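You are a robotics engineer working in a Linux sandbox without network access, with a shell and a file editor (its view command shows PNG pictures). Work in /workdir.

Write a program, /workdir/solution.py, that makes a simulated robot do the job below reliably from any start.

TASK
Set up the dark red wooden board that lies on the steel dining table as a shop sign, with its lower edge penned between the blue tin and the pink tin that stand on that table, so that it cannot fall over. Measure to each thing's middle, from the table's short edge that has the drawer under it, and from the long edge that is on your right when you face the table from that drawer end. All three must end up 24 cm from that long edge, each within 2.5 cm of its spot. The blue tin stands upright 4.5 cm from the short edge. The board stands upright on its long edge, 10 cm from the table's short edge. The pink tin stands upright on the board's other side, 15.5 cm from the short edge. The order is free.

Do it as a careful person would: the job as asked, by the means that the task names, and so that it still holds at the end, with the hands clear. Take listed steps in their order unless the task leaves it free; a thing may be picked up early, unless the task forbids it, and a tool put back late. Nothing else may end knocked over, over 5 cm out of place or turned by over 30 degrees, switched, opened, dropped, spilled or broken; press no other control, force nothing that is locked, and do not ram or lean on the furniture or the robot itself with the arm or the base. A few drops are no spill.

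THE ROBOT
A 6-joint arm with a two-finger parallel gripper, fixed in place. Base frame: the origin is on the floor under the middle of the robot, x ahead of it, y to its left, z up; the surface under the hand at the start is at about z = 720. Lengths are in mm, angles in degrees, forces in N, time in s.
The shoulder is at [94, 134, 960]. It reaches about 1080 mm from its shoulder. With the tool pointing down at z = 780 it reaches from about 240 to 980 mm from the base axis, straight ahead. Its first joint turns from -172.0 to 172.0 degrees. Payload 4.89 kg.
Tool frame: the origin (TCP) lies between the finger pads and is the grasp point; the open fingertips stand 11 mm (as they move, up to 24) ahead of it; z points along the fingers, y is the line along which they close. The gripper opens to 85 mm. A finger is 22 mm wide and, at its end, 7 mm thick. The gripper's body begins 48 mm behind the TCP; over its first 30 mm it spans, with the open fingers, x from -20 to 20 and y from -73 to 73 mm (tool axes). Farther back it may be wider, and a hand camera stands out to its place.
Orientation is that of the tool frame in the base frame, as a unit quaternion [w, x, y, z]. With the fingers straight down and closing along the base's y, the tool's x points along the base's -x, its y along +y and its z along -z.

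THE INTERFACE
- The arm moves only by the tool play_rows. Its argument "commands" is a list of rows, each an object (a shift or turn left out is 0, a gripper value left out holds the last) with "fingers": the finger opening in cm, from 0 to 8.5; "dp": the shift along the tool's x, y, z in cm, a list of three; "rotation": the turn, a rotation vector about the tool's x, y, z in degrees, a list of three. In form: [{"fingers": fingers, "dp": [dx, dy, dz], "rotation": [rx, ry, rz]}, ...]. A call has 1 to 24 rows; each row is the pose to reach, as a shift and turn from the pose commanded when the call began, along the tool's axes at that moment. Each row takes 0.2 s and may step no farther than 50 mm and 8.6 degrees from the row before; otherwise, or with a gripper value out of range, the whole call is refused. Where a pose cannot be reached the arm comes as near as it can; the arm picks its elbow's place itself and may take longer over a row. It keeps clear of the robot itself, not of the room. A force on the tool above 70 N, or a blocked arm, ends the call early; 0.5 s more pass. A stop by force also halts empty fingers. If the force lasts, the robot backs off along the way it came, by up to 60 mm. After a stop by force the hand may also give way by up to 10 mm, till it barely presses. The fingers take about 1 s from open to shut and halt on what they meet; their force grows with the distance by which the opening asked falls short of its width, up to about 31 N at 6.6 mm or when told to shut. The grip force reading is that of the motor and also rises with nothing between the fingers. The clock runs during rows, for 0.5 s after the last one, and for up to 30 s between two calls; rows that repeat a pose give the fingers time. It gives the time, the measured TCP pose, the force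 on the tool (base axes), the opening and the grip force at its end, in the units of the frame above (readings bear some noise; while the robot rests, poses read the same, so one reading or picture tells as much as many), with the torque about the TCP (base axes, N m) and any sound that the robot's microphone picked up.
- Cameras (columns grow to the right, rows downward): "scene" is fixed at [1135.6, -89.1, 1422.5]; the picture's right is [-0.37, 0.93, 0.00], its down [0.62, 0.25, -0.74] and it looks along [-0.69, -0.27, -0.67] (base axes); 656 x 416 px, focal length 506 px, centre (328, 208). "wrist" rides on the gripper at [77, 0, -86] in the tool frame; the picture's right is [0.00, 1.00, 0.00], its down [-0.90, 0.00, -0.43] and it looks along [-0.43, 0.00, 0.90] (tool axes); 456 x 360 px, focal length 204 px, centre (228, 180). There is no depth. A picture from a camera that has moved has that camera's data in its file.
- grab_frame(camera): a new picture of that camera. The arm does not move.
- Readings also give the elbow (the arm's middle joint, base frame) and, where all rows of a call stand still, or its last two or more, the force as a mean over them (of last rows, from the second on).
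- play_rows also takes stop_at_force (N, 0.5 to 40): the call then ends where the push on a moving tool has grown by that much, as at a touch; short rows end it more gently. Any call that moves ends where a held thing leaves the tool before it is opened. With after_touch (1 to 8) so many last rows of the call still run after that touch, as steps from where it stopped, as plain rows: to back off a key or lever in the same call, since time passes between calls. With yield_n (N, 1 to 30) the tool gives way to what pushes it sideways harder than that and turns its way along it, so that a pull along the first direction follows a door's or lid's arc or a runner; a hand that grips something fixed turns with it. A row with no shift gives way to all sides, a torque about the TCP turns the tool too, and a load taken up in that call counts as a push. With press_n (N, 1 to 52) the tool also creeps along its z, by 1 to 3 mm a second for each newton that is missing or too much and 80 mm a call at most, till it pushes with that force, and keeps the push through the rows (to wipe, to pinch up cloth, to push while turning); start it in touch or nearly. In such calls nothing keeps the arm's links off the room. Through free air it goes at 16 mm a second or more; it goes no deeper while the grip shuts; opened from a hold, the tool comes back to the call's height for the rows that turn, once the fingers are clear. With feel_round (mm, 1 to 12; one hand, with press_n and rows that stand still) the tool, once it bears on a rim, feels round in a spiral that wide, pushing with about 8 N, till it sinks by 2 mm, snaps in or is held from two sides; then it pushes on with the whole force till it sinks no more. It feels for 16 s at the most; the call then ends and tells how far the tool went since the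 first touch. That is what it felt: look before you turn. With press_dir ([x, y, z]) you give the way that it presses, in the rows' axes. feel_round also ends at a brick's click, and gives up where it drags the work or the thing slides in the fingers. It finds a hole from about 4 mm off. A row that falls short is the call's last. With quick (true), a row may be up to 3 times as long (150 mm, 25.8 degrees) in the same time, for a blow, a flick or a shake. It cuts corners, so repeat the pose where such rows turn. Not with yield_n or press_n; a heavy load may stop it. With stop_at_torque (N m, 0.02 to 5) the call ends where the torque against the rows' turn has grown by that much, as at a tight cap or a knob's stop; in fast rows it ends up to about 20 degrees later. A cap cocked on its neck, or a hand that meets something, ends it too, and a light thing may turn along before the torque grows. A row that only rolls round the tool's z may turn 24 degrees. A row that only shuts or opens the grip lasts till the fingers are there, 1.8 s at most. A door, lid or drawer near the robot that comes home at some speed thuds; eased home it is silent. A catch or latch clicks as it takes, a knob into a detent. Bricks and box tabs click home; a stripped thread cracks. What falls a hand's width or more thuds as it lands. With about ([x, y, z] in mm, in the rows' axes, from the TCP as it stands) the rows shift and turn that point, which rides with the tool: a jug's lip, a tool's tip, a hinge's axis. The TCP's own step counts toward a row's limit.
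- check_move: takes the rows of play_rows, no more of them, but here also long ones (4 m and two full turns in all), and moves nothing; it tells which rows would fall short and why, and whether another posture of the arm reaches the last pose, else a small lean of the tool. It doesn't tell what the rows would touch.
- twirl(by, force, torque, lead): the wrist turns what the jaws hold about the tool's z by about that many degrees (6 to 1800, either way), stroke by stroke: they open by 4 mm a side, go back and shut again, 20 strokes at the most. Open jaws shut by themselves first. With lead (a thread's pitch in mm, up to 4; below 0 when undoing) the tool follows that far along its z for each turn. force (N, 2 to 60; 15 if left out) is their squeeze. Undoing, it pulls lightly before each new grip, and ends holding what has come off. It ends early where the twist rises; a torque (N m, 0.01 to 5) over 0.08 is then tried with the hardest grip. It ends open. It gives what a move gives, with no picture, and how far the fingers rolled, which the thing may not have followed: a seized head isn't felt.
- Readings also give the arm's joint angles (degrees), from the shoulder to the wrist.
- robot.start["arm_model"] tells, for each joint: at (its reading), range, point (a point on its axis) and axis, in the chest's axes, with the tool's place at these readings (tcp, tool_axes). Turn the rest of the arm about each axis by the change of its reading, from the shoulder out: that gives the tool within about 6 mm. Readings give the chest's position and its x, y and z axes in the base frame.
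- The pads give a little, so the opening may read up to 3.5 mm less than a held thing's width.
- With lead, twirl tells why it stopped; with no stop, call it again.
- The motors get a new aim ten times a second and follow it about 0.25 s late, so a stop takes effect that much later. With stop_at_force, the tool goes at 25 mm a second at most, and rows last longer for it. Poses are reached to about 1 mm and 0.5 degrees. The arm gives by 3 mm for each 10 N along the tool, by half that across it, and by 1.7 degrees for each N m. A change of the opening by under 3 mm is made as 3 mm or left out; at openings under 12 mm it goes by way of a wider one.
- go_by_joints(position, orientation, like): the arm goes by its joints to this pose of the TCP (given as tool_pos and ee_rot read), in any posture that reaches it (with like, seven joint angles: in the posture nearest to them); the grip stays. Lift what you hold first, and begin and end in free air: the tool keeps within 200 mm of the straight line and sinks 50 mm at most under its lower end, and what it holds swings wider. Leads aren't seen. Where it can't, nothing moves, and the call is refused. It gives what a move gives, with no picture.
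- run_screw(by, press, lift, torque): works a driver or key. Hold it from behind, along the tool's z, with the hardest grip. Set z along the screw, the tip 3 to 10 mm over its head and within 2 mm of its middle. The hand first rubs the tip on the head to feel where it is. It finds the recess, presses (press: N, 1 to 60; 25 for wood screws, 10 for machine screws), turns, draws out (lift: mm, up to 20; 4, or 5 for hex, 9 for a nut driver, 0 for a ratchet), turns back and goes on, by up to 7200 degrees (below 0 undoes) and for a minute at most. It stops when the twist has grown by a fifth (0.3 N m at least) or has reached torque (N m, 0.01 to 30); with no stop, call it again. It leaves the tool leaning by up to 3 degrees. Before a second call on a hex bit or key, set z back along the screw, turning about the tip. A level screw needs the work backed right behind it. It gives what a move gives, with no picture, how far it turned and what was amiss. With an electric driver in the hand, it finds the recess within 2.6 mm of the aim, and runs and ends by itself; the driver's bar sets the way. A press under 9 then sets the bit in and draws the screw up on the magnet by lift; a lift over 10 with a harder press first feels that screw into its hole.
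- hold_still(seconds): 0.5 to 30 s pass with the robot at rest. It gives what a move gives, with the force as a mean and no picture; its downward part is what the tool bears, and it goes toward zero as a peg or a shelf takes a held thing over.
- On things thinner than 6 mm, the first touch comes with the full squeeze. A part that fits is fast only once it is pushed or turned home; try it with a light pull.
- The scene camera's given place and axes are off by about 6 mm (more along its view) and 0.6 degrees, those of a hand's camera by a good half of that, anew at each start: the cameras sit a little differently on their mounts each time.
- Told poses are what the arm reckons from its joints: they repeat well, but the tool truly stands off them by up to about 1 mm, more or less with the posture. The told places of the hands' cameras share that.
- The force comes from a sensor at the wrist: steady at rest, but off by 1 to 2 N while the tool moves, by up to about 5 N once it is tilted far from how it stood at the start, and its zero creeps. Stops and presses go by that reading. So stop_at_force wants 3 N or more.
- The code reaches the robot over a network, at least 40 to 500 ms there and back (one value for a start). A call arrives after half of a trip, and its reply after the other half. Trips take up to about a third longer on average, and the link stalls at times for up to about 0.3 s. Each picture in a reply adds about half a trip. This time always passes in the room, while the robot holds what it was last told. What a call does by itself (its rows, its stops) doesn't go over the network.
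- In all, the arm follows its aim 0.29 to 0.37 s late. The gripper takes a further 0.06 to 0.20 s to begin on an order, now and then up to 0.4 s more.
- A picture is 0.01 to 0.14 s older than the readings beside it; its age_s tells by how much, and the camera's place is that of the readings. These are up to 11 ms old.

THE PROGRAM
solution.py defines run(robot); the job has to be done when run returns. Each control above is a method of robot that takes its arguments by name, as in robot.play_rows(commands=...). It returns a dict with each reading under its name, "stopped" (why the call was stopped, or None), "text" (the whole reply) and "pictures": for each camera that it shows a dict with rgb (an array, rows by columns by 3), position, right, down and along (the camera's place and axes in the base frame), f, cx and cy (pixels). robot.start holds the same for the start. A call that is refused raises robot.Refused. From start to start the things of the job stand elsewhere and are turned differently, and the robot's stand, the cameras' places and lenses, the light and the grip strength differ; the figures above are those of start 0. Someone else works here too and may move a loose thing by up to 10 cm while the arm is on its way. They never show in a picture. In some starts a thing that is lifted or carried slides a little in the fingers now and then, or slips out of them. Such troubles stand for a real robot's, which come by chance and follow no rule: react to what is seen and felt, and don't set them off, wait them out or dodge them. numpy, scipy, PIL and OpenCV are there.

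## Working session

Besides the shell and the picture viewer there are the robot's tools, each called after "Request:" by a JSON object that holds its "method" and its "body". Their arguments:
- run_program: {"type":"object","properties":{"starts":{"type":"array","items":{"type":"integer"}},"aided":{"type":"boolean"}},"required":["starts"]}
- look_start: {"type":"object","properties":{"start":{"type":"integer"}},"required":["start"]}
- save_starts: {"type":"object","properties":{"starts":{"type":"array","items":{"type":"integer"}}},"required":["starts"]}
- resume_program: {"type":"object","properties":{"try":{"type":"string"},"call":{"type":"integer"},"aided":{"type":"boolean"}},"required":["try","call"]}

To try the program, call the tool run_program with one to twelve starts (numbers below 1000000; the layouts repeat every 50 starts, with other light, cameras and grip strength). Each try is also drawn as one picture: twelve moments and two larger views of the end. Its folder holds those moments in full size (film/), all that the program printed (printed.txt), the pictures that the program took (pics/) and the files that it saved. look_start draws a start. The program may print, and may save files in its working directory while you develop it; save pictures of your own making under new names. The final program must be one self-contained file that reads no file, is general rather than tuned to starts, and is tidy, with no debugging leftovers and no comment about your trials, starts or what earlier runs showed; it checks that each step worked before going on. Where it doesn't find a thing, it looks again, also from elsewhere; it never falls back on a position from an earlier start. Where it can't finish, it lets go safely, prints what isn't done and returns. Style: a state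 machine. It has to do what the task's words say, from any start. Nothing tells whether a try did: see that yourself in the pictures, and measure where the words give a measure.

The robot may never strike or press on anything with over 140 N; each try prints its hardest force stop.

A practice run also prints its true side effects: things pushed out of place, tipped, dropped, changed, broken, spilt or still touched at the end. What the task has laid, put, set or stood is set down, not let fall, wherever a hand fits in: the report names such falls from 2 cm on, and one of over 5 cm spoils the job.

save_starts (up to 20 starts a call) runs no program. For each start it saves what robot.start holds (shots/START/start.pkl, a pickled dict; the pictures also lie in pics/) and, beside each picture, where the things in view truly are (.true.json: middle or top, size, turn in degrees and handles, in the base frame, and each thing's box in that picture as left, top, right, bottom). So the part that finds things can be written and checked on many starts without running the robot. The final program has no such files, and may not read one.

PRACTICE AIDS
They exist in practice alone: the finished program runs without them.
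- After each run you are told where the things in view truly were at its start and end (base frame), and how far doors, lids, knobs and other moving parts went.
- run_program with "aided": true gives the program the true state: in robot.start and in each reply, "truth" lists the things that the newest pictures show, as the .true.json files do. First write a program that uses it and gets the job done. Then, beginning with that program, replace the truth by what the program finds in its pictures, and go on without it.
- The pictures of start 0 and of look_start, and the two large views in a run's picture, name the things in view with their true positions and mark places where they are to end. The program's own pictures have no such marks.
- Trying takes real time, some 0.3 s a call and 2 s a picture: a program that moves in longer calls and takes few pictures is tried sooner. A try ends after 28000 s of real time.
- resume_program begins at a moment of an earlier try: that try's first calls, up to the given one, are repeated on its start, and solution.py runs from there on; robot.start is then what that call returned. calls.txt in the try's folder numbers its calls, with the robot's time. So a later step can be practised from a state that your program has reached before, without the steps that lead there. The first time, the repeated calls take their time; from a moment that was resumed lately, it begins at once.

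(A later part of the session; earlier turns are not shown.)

Request:
{"method": "run_program", "body": {"starts": [11,8,0], "aided": true}}

```text
start 11: the program ran to its end; ended at 192 s after 101 calls; force stops 0; side effects: none; picture: runs/009_start11/film.png
truly, at the start (base frame, mm): sardines tin middle [782.0, -608.0, 760.0], turned 101.0 degrees; dining table end top [430.0, -470.0, 720.0], turned -90.0 degrees; altar tablet middle [747.0, -350.0, 731.0], turned -90.0 degrees; lychees tin middle [802.0, -196.0, 760.0], turned 116.0 degrees
truly, at the end (base frame, mm): sardines tin middle [376.0, -470.0, 760.0], turned 100.0 degrees; dining table end top [430.0, -470.0, 720.0], turned -90.0 degrees; altar tablet middle [432.0, -471.0, 782.0], turned -90.0 degrees; lychees tin middle [487.0, -470.0, 760.0], turned 116.0 degrees; table drawer middle [492.0, -350.0, 623.0], slid to 0.0 (shut 0.0, open 255.0); used rice bowl middle [510.0, -130.0, 747.0], turned -90.0 degrees
truly, parts that move: table drawer slides from 0 (shut) to 255 (open) mm: 0 at the start, 0 to 0 on the way, 0 at the end
The board stands between the two tins.
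survey@0 drag_board@24 push_board@46 raise_board@69 place_tin@98 place_tin@142 inspect@182
table [ 331.4 -709.9    0.1] mount [-1.6  2.3 -1.8  0.3  0.1  0.1] lane 240.0

start 8: the program ran to its end; ended at 199 s after 114 calls; force stops 0; side effects: none; picture: runs/009_start8/film.png
truly, at the start (base frame, mm): sardines tin middle [657.0, -623.0, 760.0], turned 174.0 degrees; dining table end top [380.0, -520.0, 720.0], turned -90.0 degrees; altar tablet middle [697.0, -400.0, 731.0], turned -90.0 degrees; lychees tin middle [716.0, -182.0, 760.0], turned 160.0 degrees; used rice bowl middle [460.0, -180.0, 747.0], turned -90.0 degrees
truly, at the end (base frame, mm): sardines tin middle [327.0, -521.0, 760.0], turned 171.0 degrees; dining table end top [380.0, -520.0, 720.0], turned -90.0 degrees; altar tablet middle [382.0, -520.0, 782.0], turned -90.0 degrees; lychees tin middle [441.0, -521.0, 760.0], turned 166.0 degrees; table drawer middle [442.0, -400.0, 623.0], slid to 0.0 (shut 0.0, open 255.0); used rice bowl middle [460.0, -180.0, 747.0], turned -90.0 degrees
truly, parts that move: table drawer slides from 0 (shut) to 255 (open) mm: 0 at the start, 0 to 0 on the way, 0 at the end
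The board stands between the two tins.
survey@0 drag_board@21 push_board@40 raise_board@60 place_tin@87 place_tin@124 place_tin@159 inspect@189
table [ 279.6 -760.7   -0.1] mount [ 0.3  0.3 -1.7  0.3 -0.   0.2] lane 240.0

start 0: the program ran to its end; ended at 195 s after 110 calls; force stops 0; side effects: none; picture: runs/009_start0/film.png
truly, at the start (base frame, mm): sardines tin middle [720.0, -590.0, 760.0], turned 80.0 degrees; dining table end top [380.0, -420.0, 720.0], turned -90.0 degrees; altar tablet middle [697.0, -300.0, 731.0], turned -90.0 degrees; lychees tin middle [737.0, -113.0, 760.0], turned -173.0 degrees; used rice bowl middle [460.0, -80.0, 747.0], turned -90.0 degrees
truly, at the end (base frame, mm): sardines tin middle [322.0, -420.0, 760.0], turned 80.0 degrees; dining table end top [380.0, -420.0, 720.0], turned -90.0 degrees; altar tablet middle [378.0, -420.0, 782.0], turned -90.0 degrees; lychees tin middle [436.0, -420.0, 760.0], turned -164.0 degrees; table drawer middle [442.0, -300.0, 623.0], slid to 0.0 (shut 0.0, open 255.0); used rice bowl middle [460.0, -80.0, 747.0], turned -90.0 degrees
truly, parts that move: table drawer slides from 0 (shut) to 255 (open) mm: 0 at the start, 0 to 0 on the way, 0 at the end
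The board stands between the two tins.
survey@0 drag_board@21 push_board@40 raise_board@60 place_tin@86 place_tin@123 place_tin@158 inspect@188
table [ 277.6 -658.5   -0.1] mount [ 0.9  0.4 -6.2  0.3  0.3 -0.2] lane 240.0
```

```bash
cd /workdir/dev && wc -l *.py && cat p1_vision.py
```

```text
    22 a.py
    47 b.py
    73 exp1.py
   113 exp3.py
    45 head.py
    31 kin.py
     7 mont.py
   394 p1_vision.py
   629 p2_job.py
    50 p3_dev.py
  1023 prog.py
    40 t1.py
    48 t2.py
    17 util.py
  2539 total
"""Stand the red board on its long edge and pen it between the blue and the pink tin.

The lying board is wider than the jaws open. It is therefore slid partly over the table's
drawer end, taken there by its faces and raised about its far edge; the tins follow.

Lengths are in mm, angles in degrees. A pose is (x, y, yaw) in the base frame. Table
coordinates (u, v) are measured from the drawer end and from the right long edge.
"""
from collections import Counter
from dataclasses import dataclass
from enum import Enum, auto
from itertools import product

import cv2
import numpy as np
from scipy.optimize import least_squares
from scipy.spatial.transform import Rotation, Slerp

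TABLE_Z = 720.0
BOARD_LENGTH, BOARD_WIDTH, BOARD_THICKNESS = 160.0, 125.0, 22.0
TIN_RADIUS, TIN_HEIGHT = 37.0, 80.0
GOALS = {"board": (100.0, 240.0), "blue tin": (45.0, 240.0), "pink tin": (155.0, 240.0)}
TINS = ("blue tin", "pink tin")

OPEN = 85.0                                   # the jaws' full opening
FINGERTIP = 11.0                              # open fingertips ahead of the TCP
FINGER_HALF_WIDTH = 11.0
CAMERA_ON_TOOL = np.array([77.0, 0.0, -86.0])
UP = np.array([0.0, 0.0, 1.0])


# ---------------------------------------------------------------- geometry

def rot(axis, angle):
    return Rotation.from_euler(axis, angle, degrees=True).as_matrix()


def pointing_down(yaw, lean=0.0):
    """Tool axes with the fingers down; the camera looks, and the fingers lean, toward yaw."""
    return rot("z", yaw) @ rot("y", -lean) @ np.diag([-1.0, 1.0, -1.0])


def heading(yaw):
    return np.array([np.cos(np.radians(yaw)), np.sin(np.radians(yaw))])


def wrap(angle, period):
    return (angle + period / 2) % period - period / 2


def above(xy, height):
    """The point at that height over the table top."""
    return np.array([xy[0], xy[1], TABLE_Z + height])


def to_base(pose, points):
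    """Points given in the frame of a pose (z from the table top), in the base frame."""
    return np.asarray(points) @ rot("z", pose[2]).T + above(pose, 0.0)


def to_local(pose, xy):
    """The place of base points (x, y) in the frame of a pose."""
    return (np.asarray(xy)[..., :2] - pose[:2]) @ rot("z", pose[2])[:2, :2]


def grid(*axes):
    return np.stack(np.meshgrid(*axes, indexing="ij"), axis=-1).reshape(-1, len(axes))


def span(middle, reach, step):
    return middle + step * np.arange(-(reach // step), reach // step + 1)


def ramp(values, zero, one):
    return np.clip((values - zero) / (one - zero), 0.0, 1.0)


# ---------------------------------------------------------------- models of the things

class Prism:
    """A convex upright prism, as probe points on its faces and along its edges."""

    def __init__(self, corners, height, bands, top_painted, chamfer):
        """bands lists (z, painted) for the rings of probes round its side."""
        corners = np.column_stack([corners, np.zeros(len(corners))])
        sides = np.roll(corners, -1, axis=0) - corners
        lengths = np.linalg.norm(sides, axis=1)
        normals = np.cross(sides / lengths[:, None], UP)
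        faces, edges = [], []
        for i, (corner, side, normal) in enumerate(zip(corners, sides, normals)):
            along = side / lengths[i]
            for t in self.stations(lengths[i], 8.0):
                edges.append((corner + t * side + height * UP, along, normal, UP))
                edges.append((corner + t * side, along, normal, -UP))
            for t in self.stations(height, 14.0):
                edges.append((corner + t * height * UP, UP, normals[i - 1], normal))
            for t in self.stations(lengths[i], 25.0):
                point = corner + t * side
                faces += [(point + z * UP, normal, painted) for z, painted in bands]
                faces += [(k * point + height * UP, UP, top_painted) for k in (0.45, 0.85)]
        self.height = height
        self.half_size = corners.max(axis=0)[:2]
        self.is_round = len(corners) > 4
        self.face_points, self.face_normals, self.painted = map(np.array, zip(*faces))
        self.edge_points, self.edge_tangents, self.left, self.right = map(np.array, zip(*edges))
        outward = self.left + self.right
        outward /= np.linalg.norm(outward, axis=1)[:, None]
        self.halo = self.edge_points + 9.0 * outward
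        self.edge_points -= chamfer * outward

    @staticmethod
    def stations(length, spacing):
        count = max(1, round(length / spacing))
        return (np.arange(count) + 0.5) / count

    def on_outline(self, eye):
        """Which edge points lie on the silhouette seen from eye (..., 3), in the prism's frame."""
        def facing(normals):
            return eye @ normals.T > (self.edge_points * normals).sum(axis=1)
        return facing(self.left) != facing(self.right)

    def visible_edges(self, eye):
        shown = self.on_outline(eye) | (self.is_round & (self.right[:, 2] > 0.5))
        return self.edge_points[shown], self.edge_tangents[shown]


class TableCorner:
    """The drawer end and the right long edge of the table, seen from their corner."""

    CHAMFER = 1.0

    def visible_edges(self, eye):
        reach = np.arange(15.0, 600.0, 12.0)[:, None]
        axes = np.eye(3)[:2]
        points = np.vstack([reach * axis + self.CHAMFER * axis[[1, 0, 2]] for axis in axes])
        return points, np.repeat(axes, len(reach), axis=0)


def slab(depth, height):
    corners = np.array([[1, 1], [-1, 1], [-1, -1], [1, -1]]) * [depth / 2, BOARD_LENGTH / 2]
    bands = [(t * height, True) for t in Prism.stations(height, 30.0)]
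    return Prism(corners, height, bands, top_painted=True, chamfer=1.3)


LYING_BOARD = slab(BOARD_WIDTH, BOARD_THICKNESS)
UPRIGHT_BOARD = slab(BOARD_THICKNESS, BOARD_WIDTH)
TIN = Prism(TIN_RADIUS * heading(np.arange(0, 360, 15)).T, TIN_HEIGHT,
            [(12.0, True), (22.0, True), (44.0, False), (64.0, True), (70.0, True)],
            top_painted=False, chamfer=0.3)
SHAPES = {"board": (LYING_BOARD, UPRIGHT_BOARD), "blue tin": (TIN,), "pink tin": (TIN,)}


@dataclass
class Thing:
    name: str
    shape: object
    pose: np.ndarray

    @property
    def xy(self):
        return self.pose[:2]

    def moved(self, xy):
        return Thing(self.name, self.shape, np.append(xy, self.pose[2]))

    def distance(self, xy):
        """How far base points (x, y) are from the thing's footprint."""
        if self.shape.is_round:
            return np.linalg.norm(xy - self.xy, axis=-1) - TIN_RADIUS
        beyond = np.abs(to_local(self.pose, xy)) - self.shape.half_size
        return np.linalg.norm(np.maximum(beyond, 0), axis=-1) + np.minimum(beyond.max(axis=-1), 0)


# ---------------------------------------------------------------- vision

class Picture:
    """A camera picture with its colour maps. mount is the camera's shift and turn on its seat."""

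    def __init__(self, shot, mount=None, hidden_boxes=()):
        self.origin = np.array(shot["position"], float)
        self.axes = np.column_stack([shot["right"], shot["down"], shot["along"]])
        self.focal, self.centre = shot["f"], np.array([shot["cx"], shot["cy"]]) - 0.5
        self.mount = np.zeros(6) if mount is None else mount
        rgb = cv2.GaussianBlur(np.asarray(shot["rgb"], np.float32), (0, 0), 0.8)
        logs = np.log(rgb + 8.0)
        red, blue = logs[..., 0] - logs[..., 1], logs[..., 2] - logs[..., 1]
        grey = (rgb[..., 1] > 50) & (rgb.max(axis=2) < 235) & (np.abs(red) < 0.15)
        if grey.any():
            red, blue = red - np.median(red[grey]), blue - np.median(blue[grey])
        self.tones = np.dstack([np.sqrt(rgb.mean(axis=2)) / 6.0, red, blue])
        self.colours = {
            "board": ramp(red, 0.05, 0.12) * ramp(red, 0.6, 0.45) * ramp(blue, -0.09, -0.04),
            "blue tin": ramp(blue - red, 0.2, 0.5),
            "pink tin": ramp(red, 0.35, 0.55) * ramp(blue, 0.0, 0.1),
        }
        self.clear = np.zeros(red.shape, np.float32)
        self.clear[3:-3, 3:-3] = 1.0
        for box in hidden_boxes:
            cv2.fillConvexPoly(self.clear, cv2.convexHull(self.project(box).astype(np.int32)), 0.0)

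    @property
    def eye(self):
        return self.origin + self.axes @ self.mount[:3]

    def project(self, points):
        axes = self.axes @ Rotation.from_rotvec(self.mount[3:], degrees=True).as_matrix()
        seen = (points - self.eye) @ axes
        return self.centre + self.focal * seen[..., :2] / np.maximum(seen[..., 2:], 1.0)

    def tolerance(self, thing):
        """By how many pixels the thing's modelled outline may miss the real one."""
        return 1.2 + 1.5 * self.focal / np.linalg.norm(above(thing.xy, 40.0) - self.eye)

    @staticmethod
    def read(image, pixels):
        """The image at pixels (rows, columns, 2); zero outside it."""
        pixels = np.clip(pixels, -9, 9999).astype(np.float32)
        blocks = [cv2.remap(image, pixels[i:i + 30000], None, cv2.INTER_LINEAR)
                  for i in range(0, len(pixels), 30000)]
        return np.concatenate(blocks) if blocks else np.zeros(pixels.shape[:2] + image.shape[2:])


def colour_near(name, shape, places, pictures):
    """Which places show enough of the thing's colour to be worth a closer test."""
    probes = shape.face_points[shape.painted][::3]
    points = np.column_stack([places, np.full(len(places), TABLE_Z)])[:, None] + probes
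    shares = sum(p.read(p.colours[name], p.project(points)).mean(axis=1) for p in pictures)
    return shares > 0.3 * shares.max()


def colour_scores(name, shape, places, yaw, pictures):
    """For each place, how well the thing's colour fills the shape there and stops at its outline."""
    turn = rot("z", yaw)
    origins = np.column_stack([places, np.full(len(places), TABLE_Z)])
    sums, weights = np.zeros((3, len(places))), np.zeros((3, len(places)))
    coverage = np.zeros(len(places))
    for picture in pictures:
        def probe(points):
            pixels = picture.project(origins[:, None] + points @ turn.T)
            return picture.read(picture.colours[name], pixels), picture.read(picture.clear, pixels)

        eye = (picture.eye - origins) @ turn
        facing = eye @ shape.face_normals.T - (shape.face_points * shape.face_normals).sum(axis=1)
        facing = np.maximum(facing, 0) / np.linalg.norm(eye, axis=1)[:, None]
        colour, clear = probe(shape.face_points)
        halo_colour, halo_clear = probe(shape.halo)
        groups = ((colour, facing * clear * shape.painted), (colour, facing * clear * ~shape.painted),
                  (halo_colour, halo_clear * shape.on_outline(eye)))
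        for i, (values, weight) in enumerate(groups):
            sums[i] += (values * weight).sum(axis=1)
            weights[i] += weight.sum(axis=1)
        coverage = np.maximum(coverage, (facing * clear).sum(axis=1) / (facing.sum(axis=1) + 1e-6))
    painted, plain, halo = sums / (weights + [[0.5], [1e-6], [1e-6]])
    return (painted - plain - halo) * ramp(coverage, 0.25, 0.55)


def search(name, shape, pictures, middle, reach):
    """The best pose of the shape within reach of middle, by colour, and its score."""
    pose, score = np.array([middle[0], middle[1], 0.0]), 0.0
    if shape.is_round:
        stages = [(reach, 4.0, 0, 1), (6.0, 1.0, 0, 1)]
    else:
        stages = [(reach, 12.0, 90, 15), (48.0, 6.0, 10, 5), (8.0, 2.0, 4, 2)]
    for shift, step, turn, turn_step in stages:
        places = grid(span(pose[0], shift, step), span(pose[1], shift, step))
        places = places[colour_near(name, shape, places, pictures)]
        if not len(places):
            return None, 0.0
        yaws = span(pose[2], turn, turn_step)
        scores = np.array([colour_scores(name, shape, places, yaw, pictures) for yaw in yaws])
        i, j = np.unravel_index(scores.argmax(), scores.shape)
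        pose, score = np.array([*places[j], wrap(yaws[i], 180)]), scores[i, j]
    return Thing(name, shape, pose), score


def match_edges(thing, picture, reach):
    """Pair the thing's visible edge points with the picture's edges within reach pixels.

    Gives the points, the matched pixels, the normals there, and which matches are distinct.
    """
    eye = np.append(to_local(thing.pose, picture.eye), picture.eye[2] - TABLE_Z)
    points, tangents = thing.shape.visible_edges(eye)
    pixels = picture.project(to_base(thing.pose, points))
    along = picture.project(to_base(thing.pose, points + tangents)) - pixels
    normals = along[:, ::-1] * [1, -1] / (np.linalg.norm(along, axis=1)[:, None] + 1e-9)
    offsets = span(0.0, reach + 1.0, 0.25)
    lines = pixels[:, None] + offsets[:, None] * normals[:, None]
    shown = picture.read(picture.clear, lines).min(axis=1) > 0.99
    profile = picture.read(picture.tones, lines)
    contrast = np.linalg.norm(profile[:, 8:] - profile[:, :-8], axis=2)
    offsets = offsets[4:-4]
    best = (contrast * np.exp(-0.5 * (offsets / reach) ** 2)).argmax(axis=1)
    distinct = contrast[np.arange(len(best)), best] > 0.07
    found = pixels + offsets[best, None] * normals
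    return points[shown], found[shown], normals[shown], distinct[shown]


def fit(things, pictures, mount=None):
    """Refine the things' poses on the pictures' edges; with mount, that camera's seating too."""
    def assign(values):
        for thing, pose in zip(things, values[6:].reshape(-1, 3)):
            thing.pose = pose.copy()
        if mount is not None:
            mount[:] = values[:6]

    def residuals(values, start, matches):
        assign(values)
        parts = [values[:6] * [1, 1, 1, 8, 8, 8], 0.02 * (values[6:] - start[6:])]
        for thing, picture, (points, found, normals, distinct) in matches:
            miss = ((picture.project(to_base(thing.pose, points)) - found) * normals).sum(axis=1)
            parts.append(miss * distinct)
        return np.concatenate(parts)

    for reach in (3.5, 2.5, 1.5, 1.0):
        start = np.concatenate([np.zeros(6) if mount is None else mount] + [t.pose for t in things])
        matches = [(t, p, match_edges(t, p, reach * p.tolerance(t))) for t, p in product(things, pictures)]
        assign(least_squares(residuals, start, args=(start, matches), loss="soft_l1",
                             f_scale=0.7, max_nfev=15).x)


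def edge_support(thing, pictures):
    """The share of the thing's visible edges that the pictures show where its pose puts them."""
    hits = []
    for picture in pictures:
        tolerance = picture.tolerance(thing)
        points, found, _, distinct = match_edges(thing, picture, 2 * tolerance)
        miss = np.linalg.norm(picture.project(to_base(thing.pose, points)) - found, axis=1)
        hits += list(distinct & (miss < tolerance))
    return np.mean(hits) if len(hits) >= 15 else 0.0


def detect(name, pictures, middle, reach):
    """The thing as the pictures show it within reach of middle, or None."""
    candidates = []
    for shape in SHAPES[name]:
        thing, score = search(name, shape, pictures, middle, reach)
        if score > 0.35:
            fit([thing], pictures)
            support = edge_support(thing, pictures)
            if support > 0.45:
                candidates.append((score + support, thing))
    return max(candidates, key=lambda c: c[0])[1] if candidates else None


def first_edge(pictures, frame, yaws, stations):
    """The first long straight edge at table height that is met going back from a frame.

    The edge lies across the frame's -x axis, turned by one of yaws, and is probed at the
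    given stations along y. Gives its distance and turn, or None. Lines of the floor do not
    keep their place at table height from one viewpoint to the next, so they score low.
    """
    distances = np.arange(0.0, 700.0, 1.5)
    points = grid(-distances, stations, [0.0]).reshape(len(distances), len(stations), 3)
    scores = []
    for yaw in yaws:
        total, seen = 0.0, 0.0
        for picture in pictures:
            pixels = picture.project(to_base(frame + [0, 0, yaw], points))
            clear = cv2.erode(picture.read(picture.clear, pixels), np.ones((9, 1))) > 0.99
            tones = cv2.blur(picture.read(picture.tones, pixels), (3, 1))
            step = np.linalg.norm(np.roll(tones, 2, axis=0) - np.roll(tones, -2, axis=0), axis=2)
            step[:2] = step[-2:] = 0
            total = total + (ramp(step, 0.05, 0.15) * clear).sum(axis=1)
            seen = seen + clear.sum(axis=1)
        scores.append(total / np.maximum(seen, 1.5 * len(stations)))
    scores = np.array(scores)
    best = scores.max(axis=0)
    strong = np.flatnonzero(best > max(0.4, 0.7 * best.max()))
    if not len(strong):
        return None
    j = strong[0] + best[strong[0]:strong[0] + 12].argmax()
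    return distances[j], yaws[scores[:, j].argmax()]


def detect_table(pictures, inside):
    """The table's near right corner, sought outward from a point on its top, or None."""
    end = first_edge(pictures, np.array([*inside, 0.0]), span(0.0, 15.0, 1.0), span(-40.0, 240.0, 8.0))
    if end is None:
        return None
    foot = inside - end[0] * heading(end[1])
    side = first_edge(pictures, np.array([*foot, end[1] + 90]), [0.0], -span(250.0, 230.0, 8.0))
    if side is None:
        return None
    return Thing("table", TableCorner(), np.array([*(foot - side[0] * heading(end[1] + 90)), end[1]]))


def gripper_boxes(position, axes, opening):
    """Corners of boxes that enclose the gripper as the hand camera sees it."""
    half = opening / 2
    boxes = [grid([-24, 24], [-42, 42], [-80, -44])]
    for side in (-1, 1):
        boxes.append(grid([-15, 15], side * np.array([half - 4, half + 16]), [-32, 26 - opening / 8]))
        boxes.append(grid([-24, 24], side * np.array([half - 14, 76]), [-80, -22]))
    return [position + box @ axes.T for box in boxes]
```

```bash
cd /workdir/dev && cat p2_job.py
```

```text
# ---------------------------------------------------------------- the hand

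class Setback(Exception):
    """A step did not work out; the things have to be looked at again."""


class Hand:
    """The arm and its gripper. A waypoint is (TCP position, tool axes)."""

    CRUISE = 175.0      # TCP height at which the fingers clear the upright board

    def __init__(self, robot):
        self.robot = robot
        self.mount = np.zeros(6)
        self.note(robot.start)

    def note(self, reply):
        w, x, y, z = reply["ee_rot"]
        self.position = np.array(reply["tool_pos"], float)
        self.axes = Rotation.from_quat([x, y, z, w]).as_matrix()
        self.force = np.array(reply["force"], float)
        self.opening, self.grip_force = reply["opening"], reply["finger_force"]
        self.stopped = reply["stopped"]

    @property
    def height(self):
        return self.position[2] - TABLE_Z

    @property
    def yaw(self):
        """The hand's heading, unwrapped the way the last joint is wound."""
        return wrap(np.degrees(np.arctan2(-self.axes[0, 1], self.axes[1, 1])) + 90, 360) - 90

    def holds(self, width):
        return abs(self.opening - width) < 4.0 and self.grip_force > 8.0

    def rows(self, waypoints):
        return [{"dp": ((position - self.position) @ self.axes / 10).tolist(),
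                 "rotation": Rotation.from_matrix(self.axes.T @ axes).as_rotvec(degrees=True).tolist()}
                for position, axes in waypoints]

    def can_reach(self, waypoints):
        return "would fall short" not in self.robot.check_move(commands=self.rows(waypoints))["text"]

    def resample(self, waypoints, speed):
        """Waypoints one row apart along the path from here, slower at both ends."""
        positions = np.array([self.position] + [position for position, _ in waypoints])
        turns = Rotation.from_matrix([self.axes] + [axes for _, axes in waypoints])
        shifts = np.linalg.norm(np.diff(positions, axis=0), axis=1) / (0.2 * speed)
        angles = np.degrees((turns[:-1].inv() * turns[1:]).magnitude()) / 7.5
        knots = np.append(0.0, np.cumsum(np.maximum(shifts, angles) + 1e-6))
        paces = np.array([0.4] + [1.0] * int(knots[-1]) + [0.5, 0.15])
        times = np.minimum(np.cumsum(paces) / paces.sum(), 1.0) * knots[-1]
        places = np.column_stack([np.interp(times, knots, values) for values in positions.T])
        return list(zip(places, Slerp(knots, turns)(times).as_matrix()))

    def follow(self, waypoints, speed=200.0, fingers=None, **options):
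        """Go through the waypoints. False if the robot stopped the move."""
        path = self.resample(waypoints, speed)
        for part in np.array_split(np.arange(len(path)), -(-len(path) // 24)):
            rows = self.rows([path[i] for i in part])
            if fingers is not None:
                rows[0]["fingers"] = fingers / 10
            self.note(self.robot.play_rows(commands=rows, **options))
            if self.stopped:
                return False
            position, axes = path[part[-1]]
            if (np.linalg.norm(position - self.position) > 8.0
                    or Rotation.from_matrix(self.axes.T @ axes).magnitude() > np.radians(3.0)):
                raise Setback("the arm fell short of its aim")
        return True

    def move(self, waypoints, speed=200.0, **options):
        """Go through the waypoints; nothing may stop the move."""
        if not self.follow(waypoints, speed, **options):
            raise Setback(self.stopped)

    def route_to(self, position, yaw, lean=0.0):
        """Waypoints up to cruising height, across with the hand turning to yaw, and down."""
        start, end = self.position.copy(), position.copy()
        start[2], end[2] = (max(p[2], TABLE_Z + self.CRUISE) for p in (start, end))
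        across = [(start + t * (end - start), pointing_down(self.yaw + t * (yaw - self.yaw), t * lean))
                  for t in (0.25, 0.5, 0.75, 1.0)]
        return [(start, self.axes), *across, (position, pointing_down(yaw, lean))]

    def travel(self, position, yaw, lean=0.0):
        self.move(self.route_to(position, yaw, lean), fingers=OPEN)

    def lower(self, height, force):
        """Go straight down to a height. True if something bore the hand or its load before."""
        return not self.follow([(above(self.position, height), self.axes)], 25.0, stop_at_force=force)

    def rise(self, height, speed=100.0):
        self.move([(above(self.position, max(height, self.height)), self.axes)], speed)

    def set_fingers(self, opening):
        self.note(self.robot.play_rows(commands=[{"fingers": opening / 10}] * 3))

    def picture(self):
        shot = self.robot.grab_frame(camera="wrist")["pictures"]["wrist"]
        return Picture(shot, self.mount, gripper_boxes(self.position, self.axes, self.opening))

    def picture_from(self, xy, height, yaw):
        """A picture with the hand camera at that place, looking toward yaw."""
        self.travel(above(xy, height) - pointing_down(yaw) @ CAMERA_ON_TOOL, yaw)
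        return self.picture()

    def scene_picture(self):
        return Picture(self.robot.grab_frame(camera="scene")["pictures"]["scene"])


def plan_route(start, goal, room):
    """A short way over the table with one bend that keeps room(places) ample.

    Gives the bend, the goal and the places passed.
    """
    middle = (start + goal) / 2
    bends = np.vstack([middle, grid(span(middle[0], 360.0, 15.0), span(middle[1], 360.0, 15.0))])
    t = np.linspace(0.0, 1.0, 30)[:, None, None]
    legs = np.array([start + t * (bends - start), bends + t * (goal - bends)])
    lengths = np.linalg.norm(legs[:, -1] - legs[:, 0], axis=-1)
    crowding = (np.maximum(30.0 - room(legs), 0.0) / 10.0) ** 2
    best = (lengths * (1.0 + crowding.mean(axis=1))).sum(axis=0).argmin()
    return [bends[best], goal], legs[:, :, best].reshape(-1, 2)


# ---------------------------------------------------------------- the job

class State(Enum):
    SURVEY = auto()
    PLAN = auto()
    DRAG_BOARD = auto()
    PUSH_BOARD = auto()
    RAISE_BOARD = auto()
    SHIFT_BOARD = auto()
    PARK_TIN = auto()
    PLACE_TIN = auto()
    INSPECT = auto()
    RECOVER = auto()
    DONE = auto()
    GIVE_UP = auto()


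class SignJob:
    """The state machine. Each state is a method of the same name that returns the next state."""

    MAX_VISITS = 12         # per working state
    WORK_AREA = np.array([600.0, -300.0])   # middle of the arm's reach on the table's side
    PUSH_START_U = 200.0    # the lying board's middle where the push to the edge begins
    OVERHANG_U = 20.0       # its middle when it overhangs, still safely on the table
    PUSH_SLANT = 20.0       # the most by which one push squares the board
    TIN_GRIP_HEIGHT = 54.0
    CARRY_LIFT = 30.0
    TOLERANCE = 10.0

    def __init__(self, robot):
        self.robot = robot
        self.hand = Hand(robot)
        self.table = None
        self.things = {}
        self.lane = None        # v at which the board crosses the edge
        self.subject = None     # the tin to be moved next
        self.keep_clear = []    # board poses that a parked tin must stay away from
        self.load = None        # width of what the hand carries

    def run(self):
        state, visits = State.SURVEY, Counter()
        while state not in (State.DONE, State.GIVE_UP):
            visits[state] += 1
            if state is not State.PLAN and visits[state] > self.MAX_VISITS:
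                state = State.GIVE_UP
                break
            try:
                state = getattr(self, state.name.lower())()
            except (Setback, self.robot.Refused) as setback:
                print(f"{state.name}: {setback}")
                state = State.RECOVER
        if state is State.GIVE_UP:
            self.give_up()

    # ---- places on the table

    def spot(self, u, v):
        return to_base(self.table.pose, [u, v, 0.0])[:2]

    def uv(self, xy):
        return to_local(self.table.pose, xy)

    def slant(self, board):
        return wrap(board.pose[2] - self.table.pose[2], 180)

    def in_place(self, name):
        thing = self.things.get(name)
        if thing is None or np.linalg.norm(self.uv(thing.xy) - GOALS[name]) > self.TOLERANCE:
            return False
        return name in TINS or (thing.shape is UPRIGHT_BOARD and abs(self.slant(thing)) < 4.0)

    def tin_in_the_way(self, sweep):
        """Whether a tin stands where the board is to pass; it is then noted for parking."""
        for name in TINS:
            gaps = [board.distance(self.things[name].xy) - TIN_RADIUS for board in sweep]
            if min(gaps) < min(8.0, gaps[0] - 1.5):
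                self.subject, self.keep_clear = name, sweep
                return True
        return False

    # ---- looking

    def spotted(self, name, pictures, reach=130.0):
        """Update a thing from pictures that show it near where it was last known."""
        thing = detect(name, pictures, self.things[name].xy, reach)
        if thing is not None:
            self.things[name] = thing
        return thing

    def close_look(self, name, yaw):
        xy = self.things[name].xy - 130.0 * heading(yaw)
        return self.spotted(name, [self.hand.picture_from(within_reach(xy), 320.0, yaw)], 160.0)

    def find(self, name):
        """Look at a thing from several sides and, failing that, all over the table."""
        if name in self.things:
            beside_board = name in TINS and self.table and self.uv(self.things[name].xy)[0] < 230.0
            for yaw in (-90.0, -60.0, -120.0) if beside_board else (-45.0, 0.0, -135.0):
                if self.close_look(name, yaw):
                    return self.things[name]
            del self.things[name]
        for offset in ([0, 0], [-200, -200], [0, 250], [-250, 100], [50, -250]):
            wide = self.hand.picture_from(self.WORK_AREA + offset - [100, 0], 420.0, 0.0)
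            for picture in (wide, self.hand.scene_picture()):
                thing = detect(name, [picture], self.WORK_AREA, 520.0)
                if thing is not None:
                    self.things[name] = thing
                    if any(self.close_look(name, yaw) for yaw in (-45.0, -90.0)):
                        return self.things[name]
                    del self.things[name]
        raise Setback(f"the {name} is not to be seen standing or lying on the table")

    def hover(self, name, aim):
        """Bring the hand over a thing and see that it is still there.

        aim(thing) gives the TCP's place, yaw and lean. The hand follows a thing that has moved.
        """
        self.hand.travel(*aim(self.things[name]))
        for _ in range(3):
            before = self.things[name]
            thing = self.spotted(name, [self.hand.picture()])
            if thing is None or thing.shape is not before.shape or np.linalg.norm(thing.xy - before.xy) > 20:
                raise Setback(f"the {name} is no longer where it was seen")
            position, yaw, lean = aim(thing)
            shift = np.linalg.norm(position - self.hand.position)
            self.hand.move([(position, pointing_down(yaw, lean))], 60.0)
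            if shift < 6.0:
                return thing
        raise Setback(f"the hand does not settle over the {name}")

    # ---- states

    def survey(self):
        """Find the things and the table's edges, and calibrate the hand camera on them."""
        rough = detect("board", [Picture(self.robot.start["pictures"]["scene"])], self.WORK_AREA, 520.0)
        x, y = (self.things.get("board") or rough or self.find("board")).xy
        views = [((x - 110, y), 400.0, 0.0), ((x - 200, y + 130), 380.0, -90.0),
                 ((320.0, y - 150), 380.0, 0.0), ((x - 230, y - 250), 380.0, 45.0)]
        pictures = [self.hand.picture_from(within_reach(np.array(xy)), *rest) for xy, *rest in views]
        seen = [thing for thing in (detect(name, pictures, (x, y), 480.0) for name in GOALS) if thing]
        self.things = {thing.name: thing for thing in seen}
        if "board" not in self.things:
            self.find("board")
            raise Setback("the board was not where the survey looked")
        fit(seen, pictures, self.hand.mount)
        table = detect_table(pictures, self.things["board"].xy)
        if table is None:
            raise Setback("the table's edges were not seen")
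        pictures.append(self.hand.picture_from(to_base(table.pose, [20, 160, 0]), 230.0, -50.0))
        fit(seen + [table], pictures, self.hand.mount)
        if edge_support(table, pictures[-1:]) < 0.5:
            raise Setback("a closer look does not confirm the table's corner")
        self.table = table
        self.lane = self.choose_lane()
        return State.PLAN

    def plan(self):
        for name in GOALS:
            if name not in self.things:
                self.find(name)
        board = self.things["board"]
        if board.shape is LYING_BOARD:
            (u, v), slant = self.uv(board.xy), abs(self.slant(board))
            if abs(v - self.lane) < 25.0:
                if slant < 5.0 and u < self.OVERHANG_U + 7.0:
                    return State.RAISE_BOARD
                if u > self.push_start(board) - 25.0 or (slant < 5.0 and u < self.PUSH_START_U):
                    return State.PUSH_BOARD
            return State.DRAG_BOARD
        if not self.in_place("board"):
            return State.SHIFT_BOARD
        for name in TINS:
            if not self.in_place(name):
                self.subject = name
                return State.PLACE_TIN
        return State.INSPECT

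    def push_start(self, board):
        """The u from which the board is pushed; a slanting one needs a longer run."""
        return self.PUSH_START_U + 4.0 * min(abs(self.slant(board)), 30.0)

    def drag_board(self):
        """Press the fingertips on the lying board and slide it to the start of the lane."""
        hand = self.hand
        board = self.hover("board", lambda b: (above(b.xy, 70.0), b.pose[2], 0.0))
        scene = hand.scene_picture()
        for name in TINS:
            self.notice_move(name, scene)

        def room(places):
            tins = [board.distance(self.things[name].xy - places + board.xy) - TIN_RADIUS for name in TINS]
            return np.minimum(np.min(tins, axis=0), self.uv(places).min(axis=-1) - 80.0)

        route, passed = plan_route(board.xy, self.spot(self.push_start(board), self.lane), room)
        if self.tin_in_the_way([board.moved(xy) for xy in passed]):
            return State.PARK_TIN
        contact = BOARD_THICKNESS + FINGERTIP
        if not hand.lower(contact - 7.0, 5.0) or abs(hand.height - contact) > 6.0:
            raise Setback("the fingertips did not land on the board")
        thing = self.spotted("board", [hand.picture()])
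        if thing is None or np.linalg.norm(thing.xy - hand.position[:2]) > 15.0:
            raise Setback("the board is not centred under the fingertips")
        hand.follow([(hand.position, hand.axes)], press_n=8.0)
        for xy in route:
            if not hand.follow([(above(xy, hand.height), pointing_down(board.pose[2]))], 75.0, press_n=8.0):
                break
        self.things["board"] = board.moved(hand.position[:2])
        hand.rise(110.0)
        if not self.spotted("board", [hand.picture()]):
            raise Setback("the board did not come along")
        return State.PLAN

    def notice_move(self, name, scene):
        """Take over a thing's place from the scene camera if it clearly stands elsewhere."""
        thing = detect(name, [scene], self.things[name].xy, 130.0)
        if thing is not None and np.linalg.norm(thing.xy - self.things[name].xy) > 30.0:
            self.things[name] = thing

    def push_board(self):
        """Push the board by its far side with both fingers, which squares it, till it overhangs."""
        hand, board = self.hand, self.things["board"]
        slant = self.slant(board)
        squared = np.clip(slant, -self.PUSH_SLANT, self.PUSH_SLANT)
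        yaw = self.table.pose[2] + slant - squared
        back, axes = heading(yaw), pointing_down(yaw)
        flush = BOARD_WIDTH / 2 + FINGER_HALF_WIDTH
        only_turning = abs(slant) > self.PUSH_SLANT
        run = 130.0 if only_turning else self.uv(board.xy)[0] - self.OVERHANG_U
        sweep = [Thing("board", LYING_BOARD, np.array([*(board.xy - d * back), yaw]))
                 for d in np.append(0.0, np.linspace(-55.0, run, 12))]
        if self.tin_in_the_way(sweep):
            return State.PARK_TIN
        start = flush + 14.0 + 1.4 * abs(squared)
        board = self.hover("board", lambda b: (above(b.xy + start * back, 70.0), yaw, 0.0))
        height = FINGERTIP + 6.0
        if hand.lower(height, 8.0):
            raise Setback("the fingers met something behind the board")
        if only_turning:
            stops = [board.xy - run * back]
        else:
            u, v = self.uv(board.xy)
            stops = [self.spot(at, v) for at in (75.0, self.OVERHANG_U) if at < u]
        for xy in stops:
            hand.move([(above(xy + flush * back, height), axes)], 50.0)
            self.things["board"] = board.moved(xy)
            thing = self.spotted("board", [hand.picture()], 60.0)
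            if thing is None or np.linalg.norm(thing.xy - xy) > 20.0 or abs(wrap(thing.pose[2] - yaw, 180)) > 6.0:
                break
        hand.move([(hand.position + np.append(8.0 * back, 0.0), axes)], 50.0)
        hand.rise(130.0)
        if not self.spotted("board", [hand.picture_from(self.things["board"].xy - 30.0 * back, 260.0, yaw)]):
            raise Setback("the board was not seen after the push")
        return State.PLAN

    def hinge_arc(self, board, skew, tilts, standoff):
        """Waypoints of a hand on the overhanging side while the board tilts up about its far edge.

        That edge stays just over the table and glides to where the board is to stand. The hand
        comes in at a skew, which keeps the arm away from the robot's stand.
        """
        axes = rot("z", skew) @ rot("y", -90) @ pointing_down(-90)
        depth = BOARD_WIDTH / 2 - self.uv(board.xy)[0] - 31.0
        grip = np.array([depth - BOARD_WIDTH, -10.0, BOARD_THICKNESS / 2]) - standoff * axes[:, 2]
        u, v = GOALS["board"]
        start = np.append(to_base(board.pose, [BOARD_WIDTH / 2, 0, 0])[:2], board.pose[2])
        end = np.append(self.spot(u - BOARD_THICKNESS / 2, v), self.table.pose[2])
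        waypoints = []
        for tilt in tilts:
            hinge, turn = start + (end - start) * tilt / 90, rot("y", tilt)
            waypoints.append((to_base(hinge, turn @ grip + min(4.0, tilt / 3) * UP),
                              rot("z", hinge[2]) @ turn @ axes))
        return waypoints

    def reachable_skew(self, board):
        tilts = np.linspace(90.0, 0.0, 7)
        for skew in (20.0, 28.0, 36.0):
            swing = self.hinge_arc(board, skew, tilts, 58.0) + self.hinge_arc(board, skew, tilts[::-1], 0.0)
            if self.hand.can_reach(swing):
                return skew
        return None

    def choose_lane(self):
        """The v nearest to the goal at which the hand can take the overhanging board."""
        for v in np.arange(GOALS["board"][1], 100.0, -40.0):
            pose = np.append(self.spot(self.OVERHANG_U, v), self.table.pose[2])
            if self.reachable_skew(Thing("board", LYING_BOARD, pose)):
                return v
        raise Setback("the hand cannot get level with the table's edge")

    def raise_board(self):
        """Take the overhanging board by its faces, tilt it up and stand it on its spot."""
        hand, board = self.hand, self.things["board"]
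        goal = Thing("board", LYING_BOARD, np.append(self.spot(*GOALS["board"]), self.table.pose[2]))
        if self.tin_in_the_way([board, goal]):
            return State.PARK_TIN
        skew = self.reachable_skew(board)
        if skew is None:
            raise Setback("the overhanging board is out of reach")

        def arc(first, last, standoff):
            return self.hinge_arc(board, skew, np.linspace(first, last, 16), standoff)

        hand.travel(arc(90, 90, 58.0)[0][0], self.table.pose[2] - 90, -skew)
        try:
            hand.move(arc(90, 0, 58.0), 120.0, fingers=50.0)
            hand.follow(arc(0, 0, 0.0)[:1], 25.0, stop_at_force=10.0)
            hand.set_fingers(0.0)
            if not hand.holds(BOARD_THICKNESS):
                raise Setback("the jaws did not close on the board")
            hand.move(arc(0, 90, 0.0), 45.0)
            if not hand.holds(BOARD_THICKNESS):
                raise Setback("the board has left the jaws")
        except Setback:
            tilt = np.degrees(np.arcsin(np.clip(-hand.axes[2, 2] / np.cos(np.radians(skew)), 0, 1)))
            if hand.holds(BOARD_THICKNESS):
                hand.follow(arc(tilt, 0, 0.0), 45.0)
                tilt = 0.0
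            hand.set_fingers(50.0)
            hand.follow(arc(tilt, 90, 58.0), 60.0)
            raise
        self.things["board"] = Thing("board", UPRIGHT_BOARD, goal.pose)
        self.set_down(60.0)
        self.find("board")
        return State.PLAN

    def shift_board(self):
        """Take the upright board by its top edge and set it on its spot."""
        hand, board = self.hand, self.things["board"]
        goal, yaw = self.spot(*GOALS["board"]), self.table.pose[2]
        sweep = [Thing("board", UPRIGHT_BOARD, board.pose + t * np.append(goal - board.xy, -self.slant(board)))
                 for t in np.linspace(0.0, 1.0, 12)]
        if self.tin_in_the_way(sweep):
            return State.PARK_TIN
        hand.travel(above(board.xy, BOARD_WIDTH + 40.0), yaw + self.slant(board) - 90)
        hand.set_fingers(55.0)
        if hand.lower(BOARD_WIDTH - 12.0, 8.0):
            raise Setback("the fingers met something beside the board")
        self.grasp("board", BOARD_THICKNESS, 8.0)
        hand.move([(above(goal, hand.height), pointing_down(yaw - 90))], 50.0)
        self.things["board"] = sweep[-1]
        self.set_down(55.0)
        self.find("board")
        return State.PLAN

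    def grasp(self, name, width, lift):
        """Close the jaws on a thing and lift it clear of the table."""
        self.hand.set_fingers(0.0)
        if not self.hand.holds(width):
            raise Setback(f"the jaws did not close on the {name}")
        self.hand.rise(self.hand.height + lift, 50.0)
        if not self.hand.holds(width):
            raise Setback(f"the {name} did not come up with the hand")

    def set_down(self, opening):
        """Lower the load till the table bears it, let go and draw the hand up."""
        hand = self.hand
        if not hand.lower(max(hand.height - self.CARRY_LIFT - 12.0, 30.0), 6.0):
            raise Setback("the load did not meet the table")
        hand.set_fingers(opening)
        hand.rise(hand.height + 70.0)

    def finger_room(self, tin, yaw):
        """The gap between the open gripper round a tin and the other things."""
        outline = grid([-20.0, 20.0], np.linspace(-73.0, 73.0, 9), [0.0])
        outline = np.vstack([outline, [[-70.0, 0.0, 0.0], [-110.0, 0.0, 0.0]]])
        places = to_base([*tin.xy, yaw], outline)[:, :2]
        others = [t for t in self.things.values() if t is not tin and t.shape is not LYING_BOARD]
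        return min(other.distance(places).min() for other in others)

    def choose_tin_grip(self, tin, wanted_yaw):
        """The yaw and lean nearest to the wanted ones with room for the fingers and within reach."""
        outward = 15.0 * tin.xy / np.linalg.norm(tin.xy)
        yaws = sorted(self.table.pose[2] + np.arange(-210.0, 61.0, 30.0), key=lambda y: abs(y - wanted_yaw))
        for lean, yaw in product((0.0, 15.0, 30.0), yaws):
            if self.finger_room(tin, yaw) > 10.0:
                position = above(tin.xy + outward, self.TIN_GRIP_HEIGHT)
                if self.hand.can_reach(self.hand.route_to(position, yaw, lean)):
                    return yaw, lean
        raise Setback(f"there is no way to take the {tin.name}")

    def pick_tin(self, name, wanted_yaw):
        """Lift a tin; gives the hand's lean on it."""
        hand = self.hand
        yaw, lean = self.choose_tin_grip(self.things[name], wanted_yaw)
        self.hover(name, lambda tin: (above(tin.xy, TIN_HEIGHT + 35.0), yaw, lean))
        if hand.lower(self.TIN_GRIP_HEIGHT + lean / 10, 8.0):
            raise Setback(f"the fingers met something at the {name}")
        tin = self.spotted(name, [hand.picture()], 40.0)
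        if tin is None or np.linalg.norm(tin.xy - hand.position[:2]) > 7.0:
            raise Setback(f"the {name} is not between the fingers")
        self.grasp(name, 2 * TIN_RADIUS, self.CARRY_LIFT)
        return lean

    def carry_room(self, name):
        """A function that gives the free space round a carried tin and the hand."""
        reach = {LYING_BOARD: TIN_RADIUS, UPRIGHT_BOARD: 75.0, TIN: 55.0}
        others = [thing for thing in self.things.values() if thing.name != name]

        def room(places):
            gaps = [other.distance(places) - reach[other.shape] for other in others]
            return np.minimum(np.min(gaps, axis=0), self.uv(places).min(axis=-1) - 25.0)
        return room

    def carry(self, name, route, yaw, lean, speed):
        """Carry a tin along a route at the present height, turning the hand to yaw on the way."""
        hand = self.hand
        places = np.array([hand.position[:2], *route])
        lengths = np.append(0.0, np.cumsum(np.linalg.norm(np.diff(places, axis=0), axis=1) + 1e-6))
        marks = np.union1d(lengths[1:], lengths[-1] * np.array([0.25, 0.5, 0.75]))
        waypoints = [(above([np.interp(mark, lengths, values) for values in places.T], hand.height),
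                      pointing_down(hand.yaw + (yaw - hand.yaw) * mark / lengths[-1], lean)) for mark in marks]
        try:
            hand.move(waypoints, speed)
        finally:
            self.things[name] = self.things[name].moved(hand.position[:2])
        if not hand.holds(2 * TIN_RADIUS):
            raise Setback(f"the {name} has left the jaws")

    def park_tin(self):
        """Set a tin aside, out of the board's way."""
        name, room = self.subject, self.carry_room(self.subject)
        lane = [Thing("board", LYING_BOARD, np.append(self.spot(u, self.lane), self.table.pose[2]))
                for u in (self.OVERHANG_U, 140.0, self.PUSH_START_U + 60.0)]
        places = to_base(self.table.pose, grid(span(290.0, 220.0, 20.0), span(310.0, 250.0, 20.0), [0.0]))[:, :2]
        gaps = np.min([board.distance(places) - TIN_RADIUS for board in self.keep_clear + lane], axis=0)
        gaps = np.minimum(np.minimum(gaps, room(places)), 30.0)
        place = places[(np.linalg.norm(places - self.things[name].xy, axis=1) - 20.0 * gaps).argmin()]
        place = within_reach(place, 840.0)
        lean = self.pick_tin(name, -60.0)
        route, _ = plan_route(self.hand.position[:2], place, room)
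        self.carry(name, route, self.hand.yaw, lean, 100.0)
        self.set_down(OPEN)
        self.find(name)
        return State.PLAN

    def place_tin(self):
        """Carry a tin round the board and stand it against its side, the fingers along the board."""
        name, hand, board = self.subject, self.hand, self.things["board"]
        offset = GOALS[name][0] - GOALS["board"][0]
        side = np.sign(offset)
        yaw = board.pose[2] - 90.0 - 90.0 * side
        along = to_local(board.pose, self.spot(*GOALS[name]))[1]
        goal, beside = (to_base(board.pose, [offset + side * gap, along, 0.0])[:2] for gap in (0.0, 8.0))
        lean = self.pick_tin(name, yaw)
        across, lengthwise = to_local(board.pose, hand.position)
        in_slot = side * across > 0 and abs(lengthwise) < 175.0 and abs(hand.yaw - yaw) < 8.0
        if not in_slot:
            entry = [offset + 60.0, along] if side > 0 else [offset - 8.0, np.copysign(175.0, lengthwise)]
            route, _ = plan_route(hand.position[:2], to_base(board.pose, [*entry, 0.0])[:2], self.carry_room(name))
            self.carry(name, route, yaw, lean, 100.0)
        hand.picture()
        self.carry(name, [beside], yaw, lean, 60.0)
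        hand.picture()
        self.carry(name, [goal], yaw, lean, 25.0)
        self.set_down(OPEN)
        self.find(name)
        self.find("board")
        return State.PLAN

    def inspect(self):
        """Look at all three afresh; the hand ends high above them."""
        for name in (*TINS, "board"):
            self.find(name)
        if not all(self.in_place(name) for name in GOALS):
            return State.PLAN
        print("The board stands between the two tins.")
        return State.DONE

    def let_go(self):
        """Set down whatever is still in the jaws and draw the hand up, open."""
        hand = self.hand
        if hand.grip_force > 8.0 and hand.opening > 10.0:
            hand.lower(30.0, 6.0)
            hand.set_fingers(min(hand.opening + 30.0, OPEN))
        hand.rise(Hand.CRUISE)
        hand.set_fingers(OPEN)

    def recover(self):
        self.let_go()
        if self.table is None or self.lane is None:
            return State.SURVEY
        for name in GOALS:
            self.find(name)
        return State.PLAN

    def give_up(self):
        try:
            self.let_go()
        except (Setback, self.robot.Refused) as setback:
            print(f"The hand could not withdraw: {setback}")
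        undone = [name for name in GOALS if self.table is None or not self.in_place(name)]
        print("Not in place:", ", ".join(undone) or "nothing, but the last look did not confirm it")


def within_reach(xy, radius=740.0):
    """The place itself, or the nearest one no farther than radius from the robot."""
    return xy * min(1.0, radius / np.linalg.norm(xy))


def run(robot):
    SignJob(robot).run()
```

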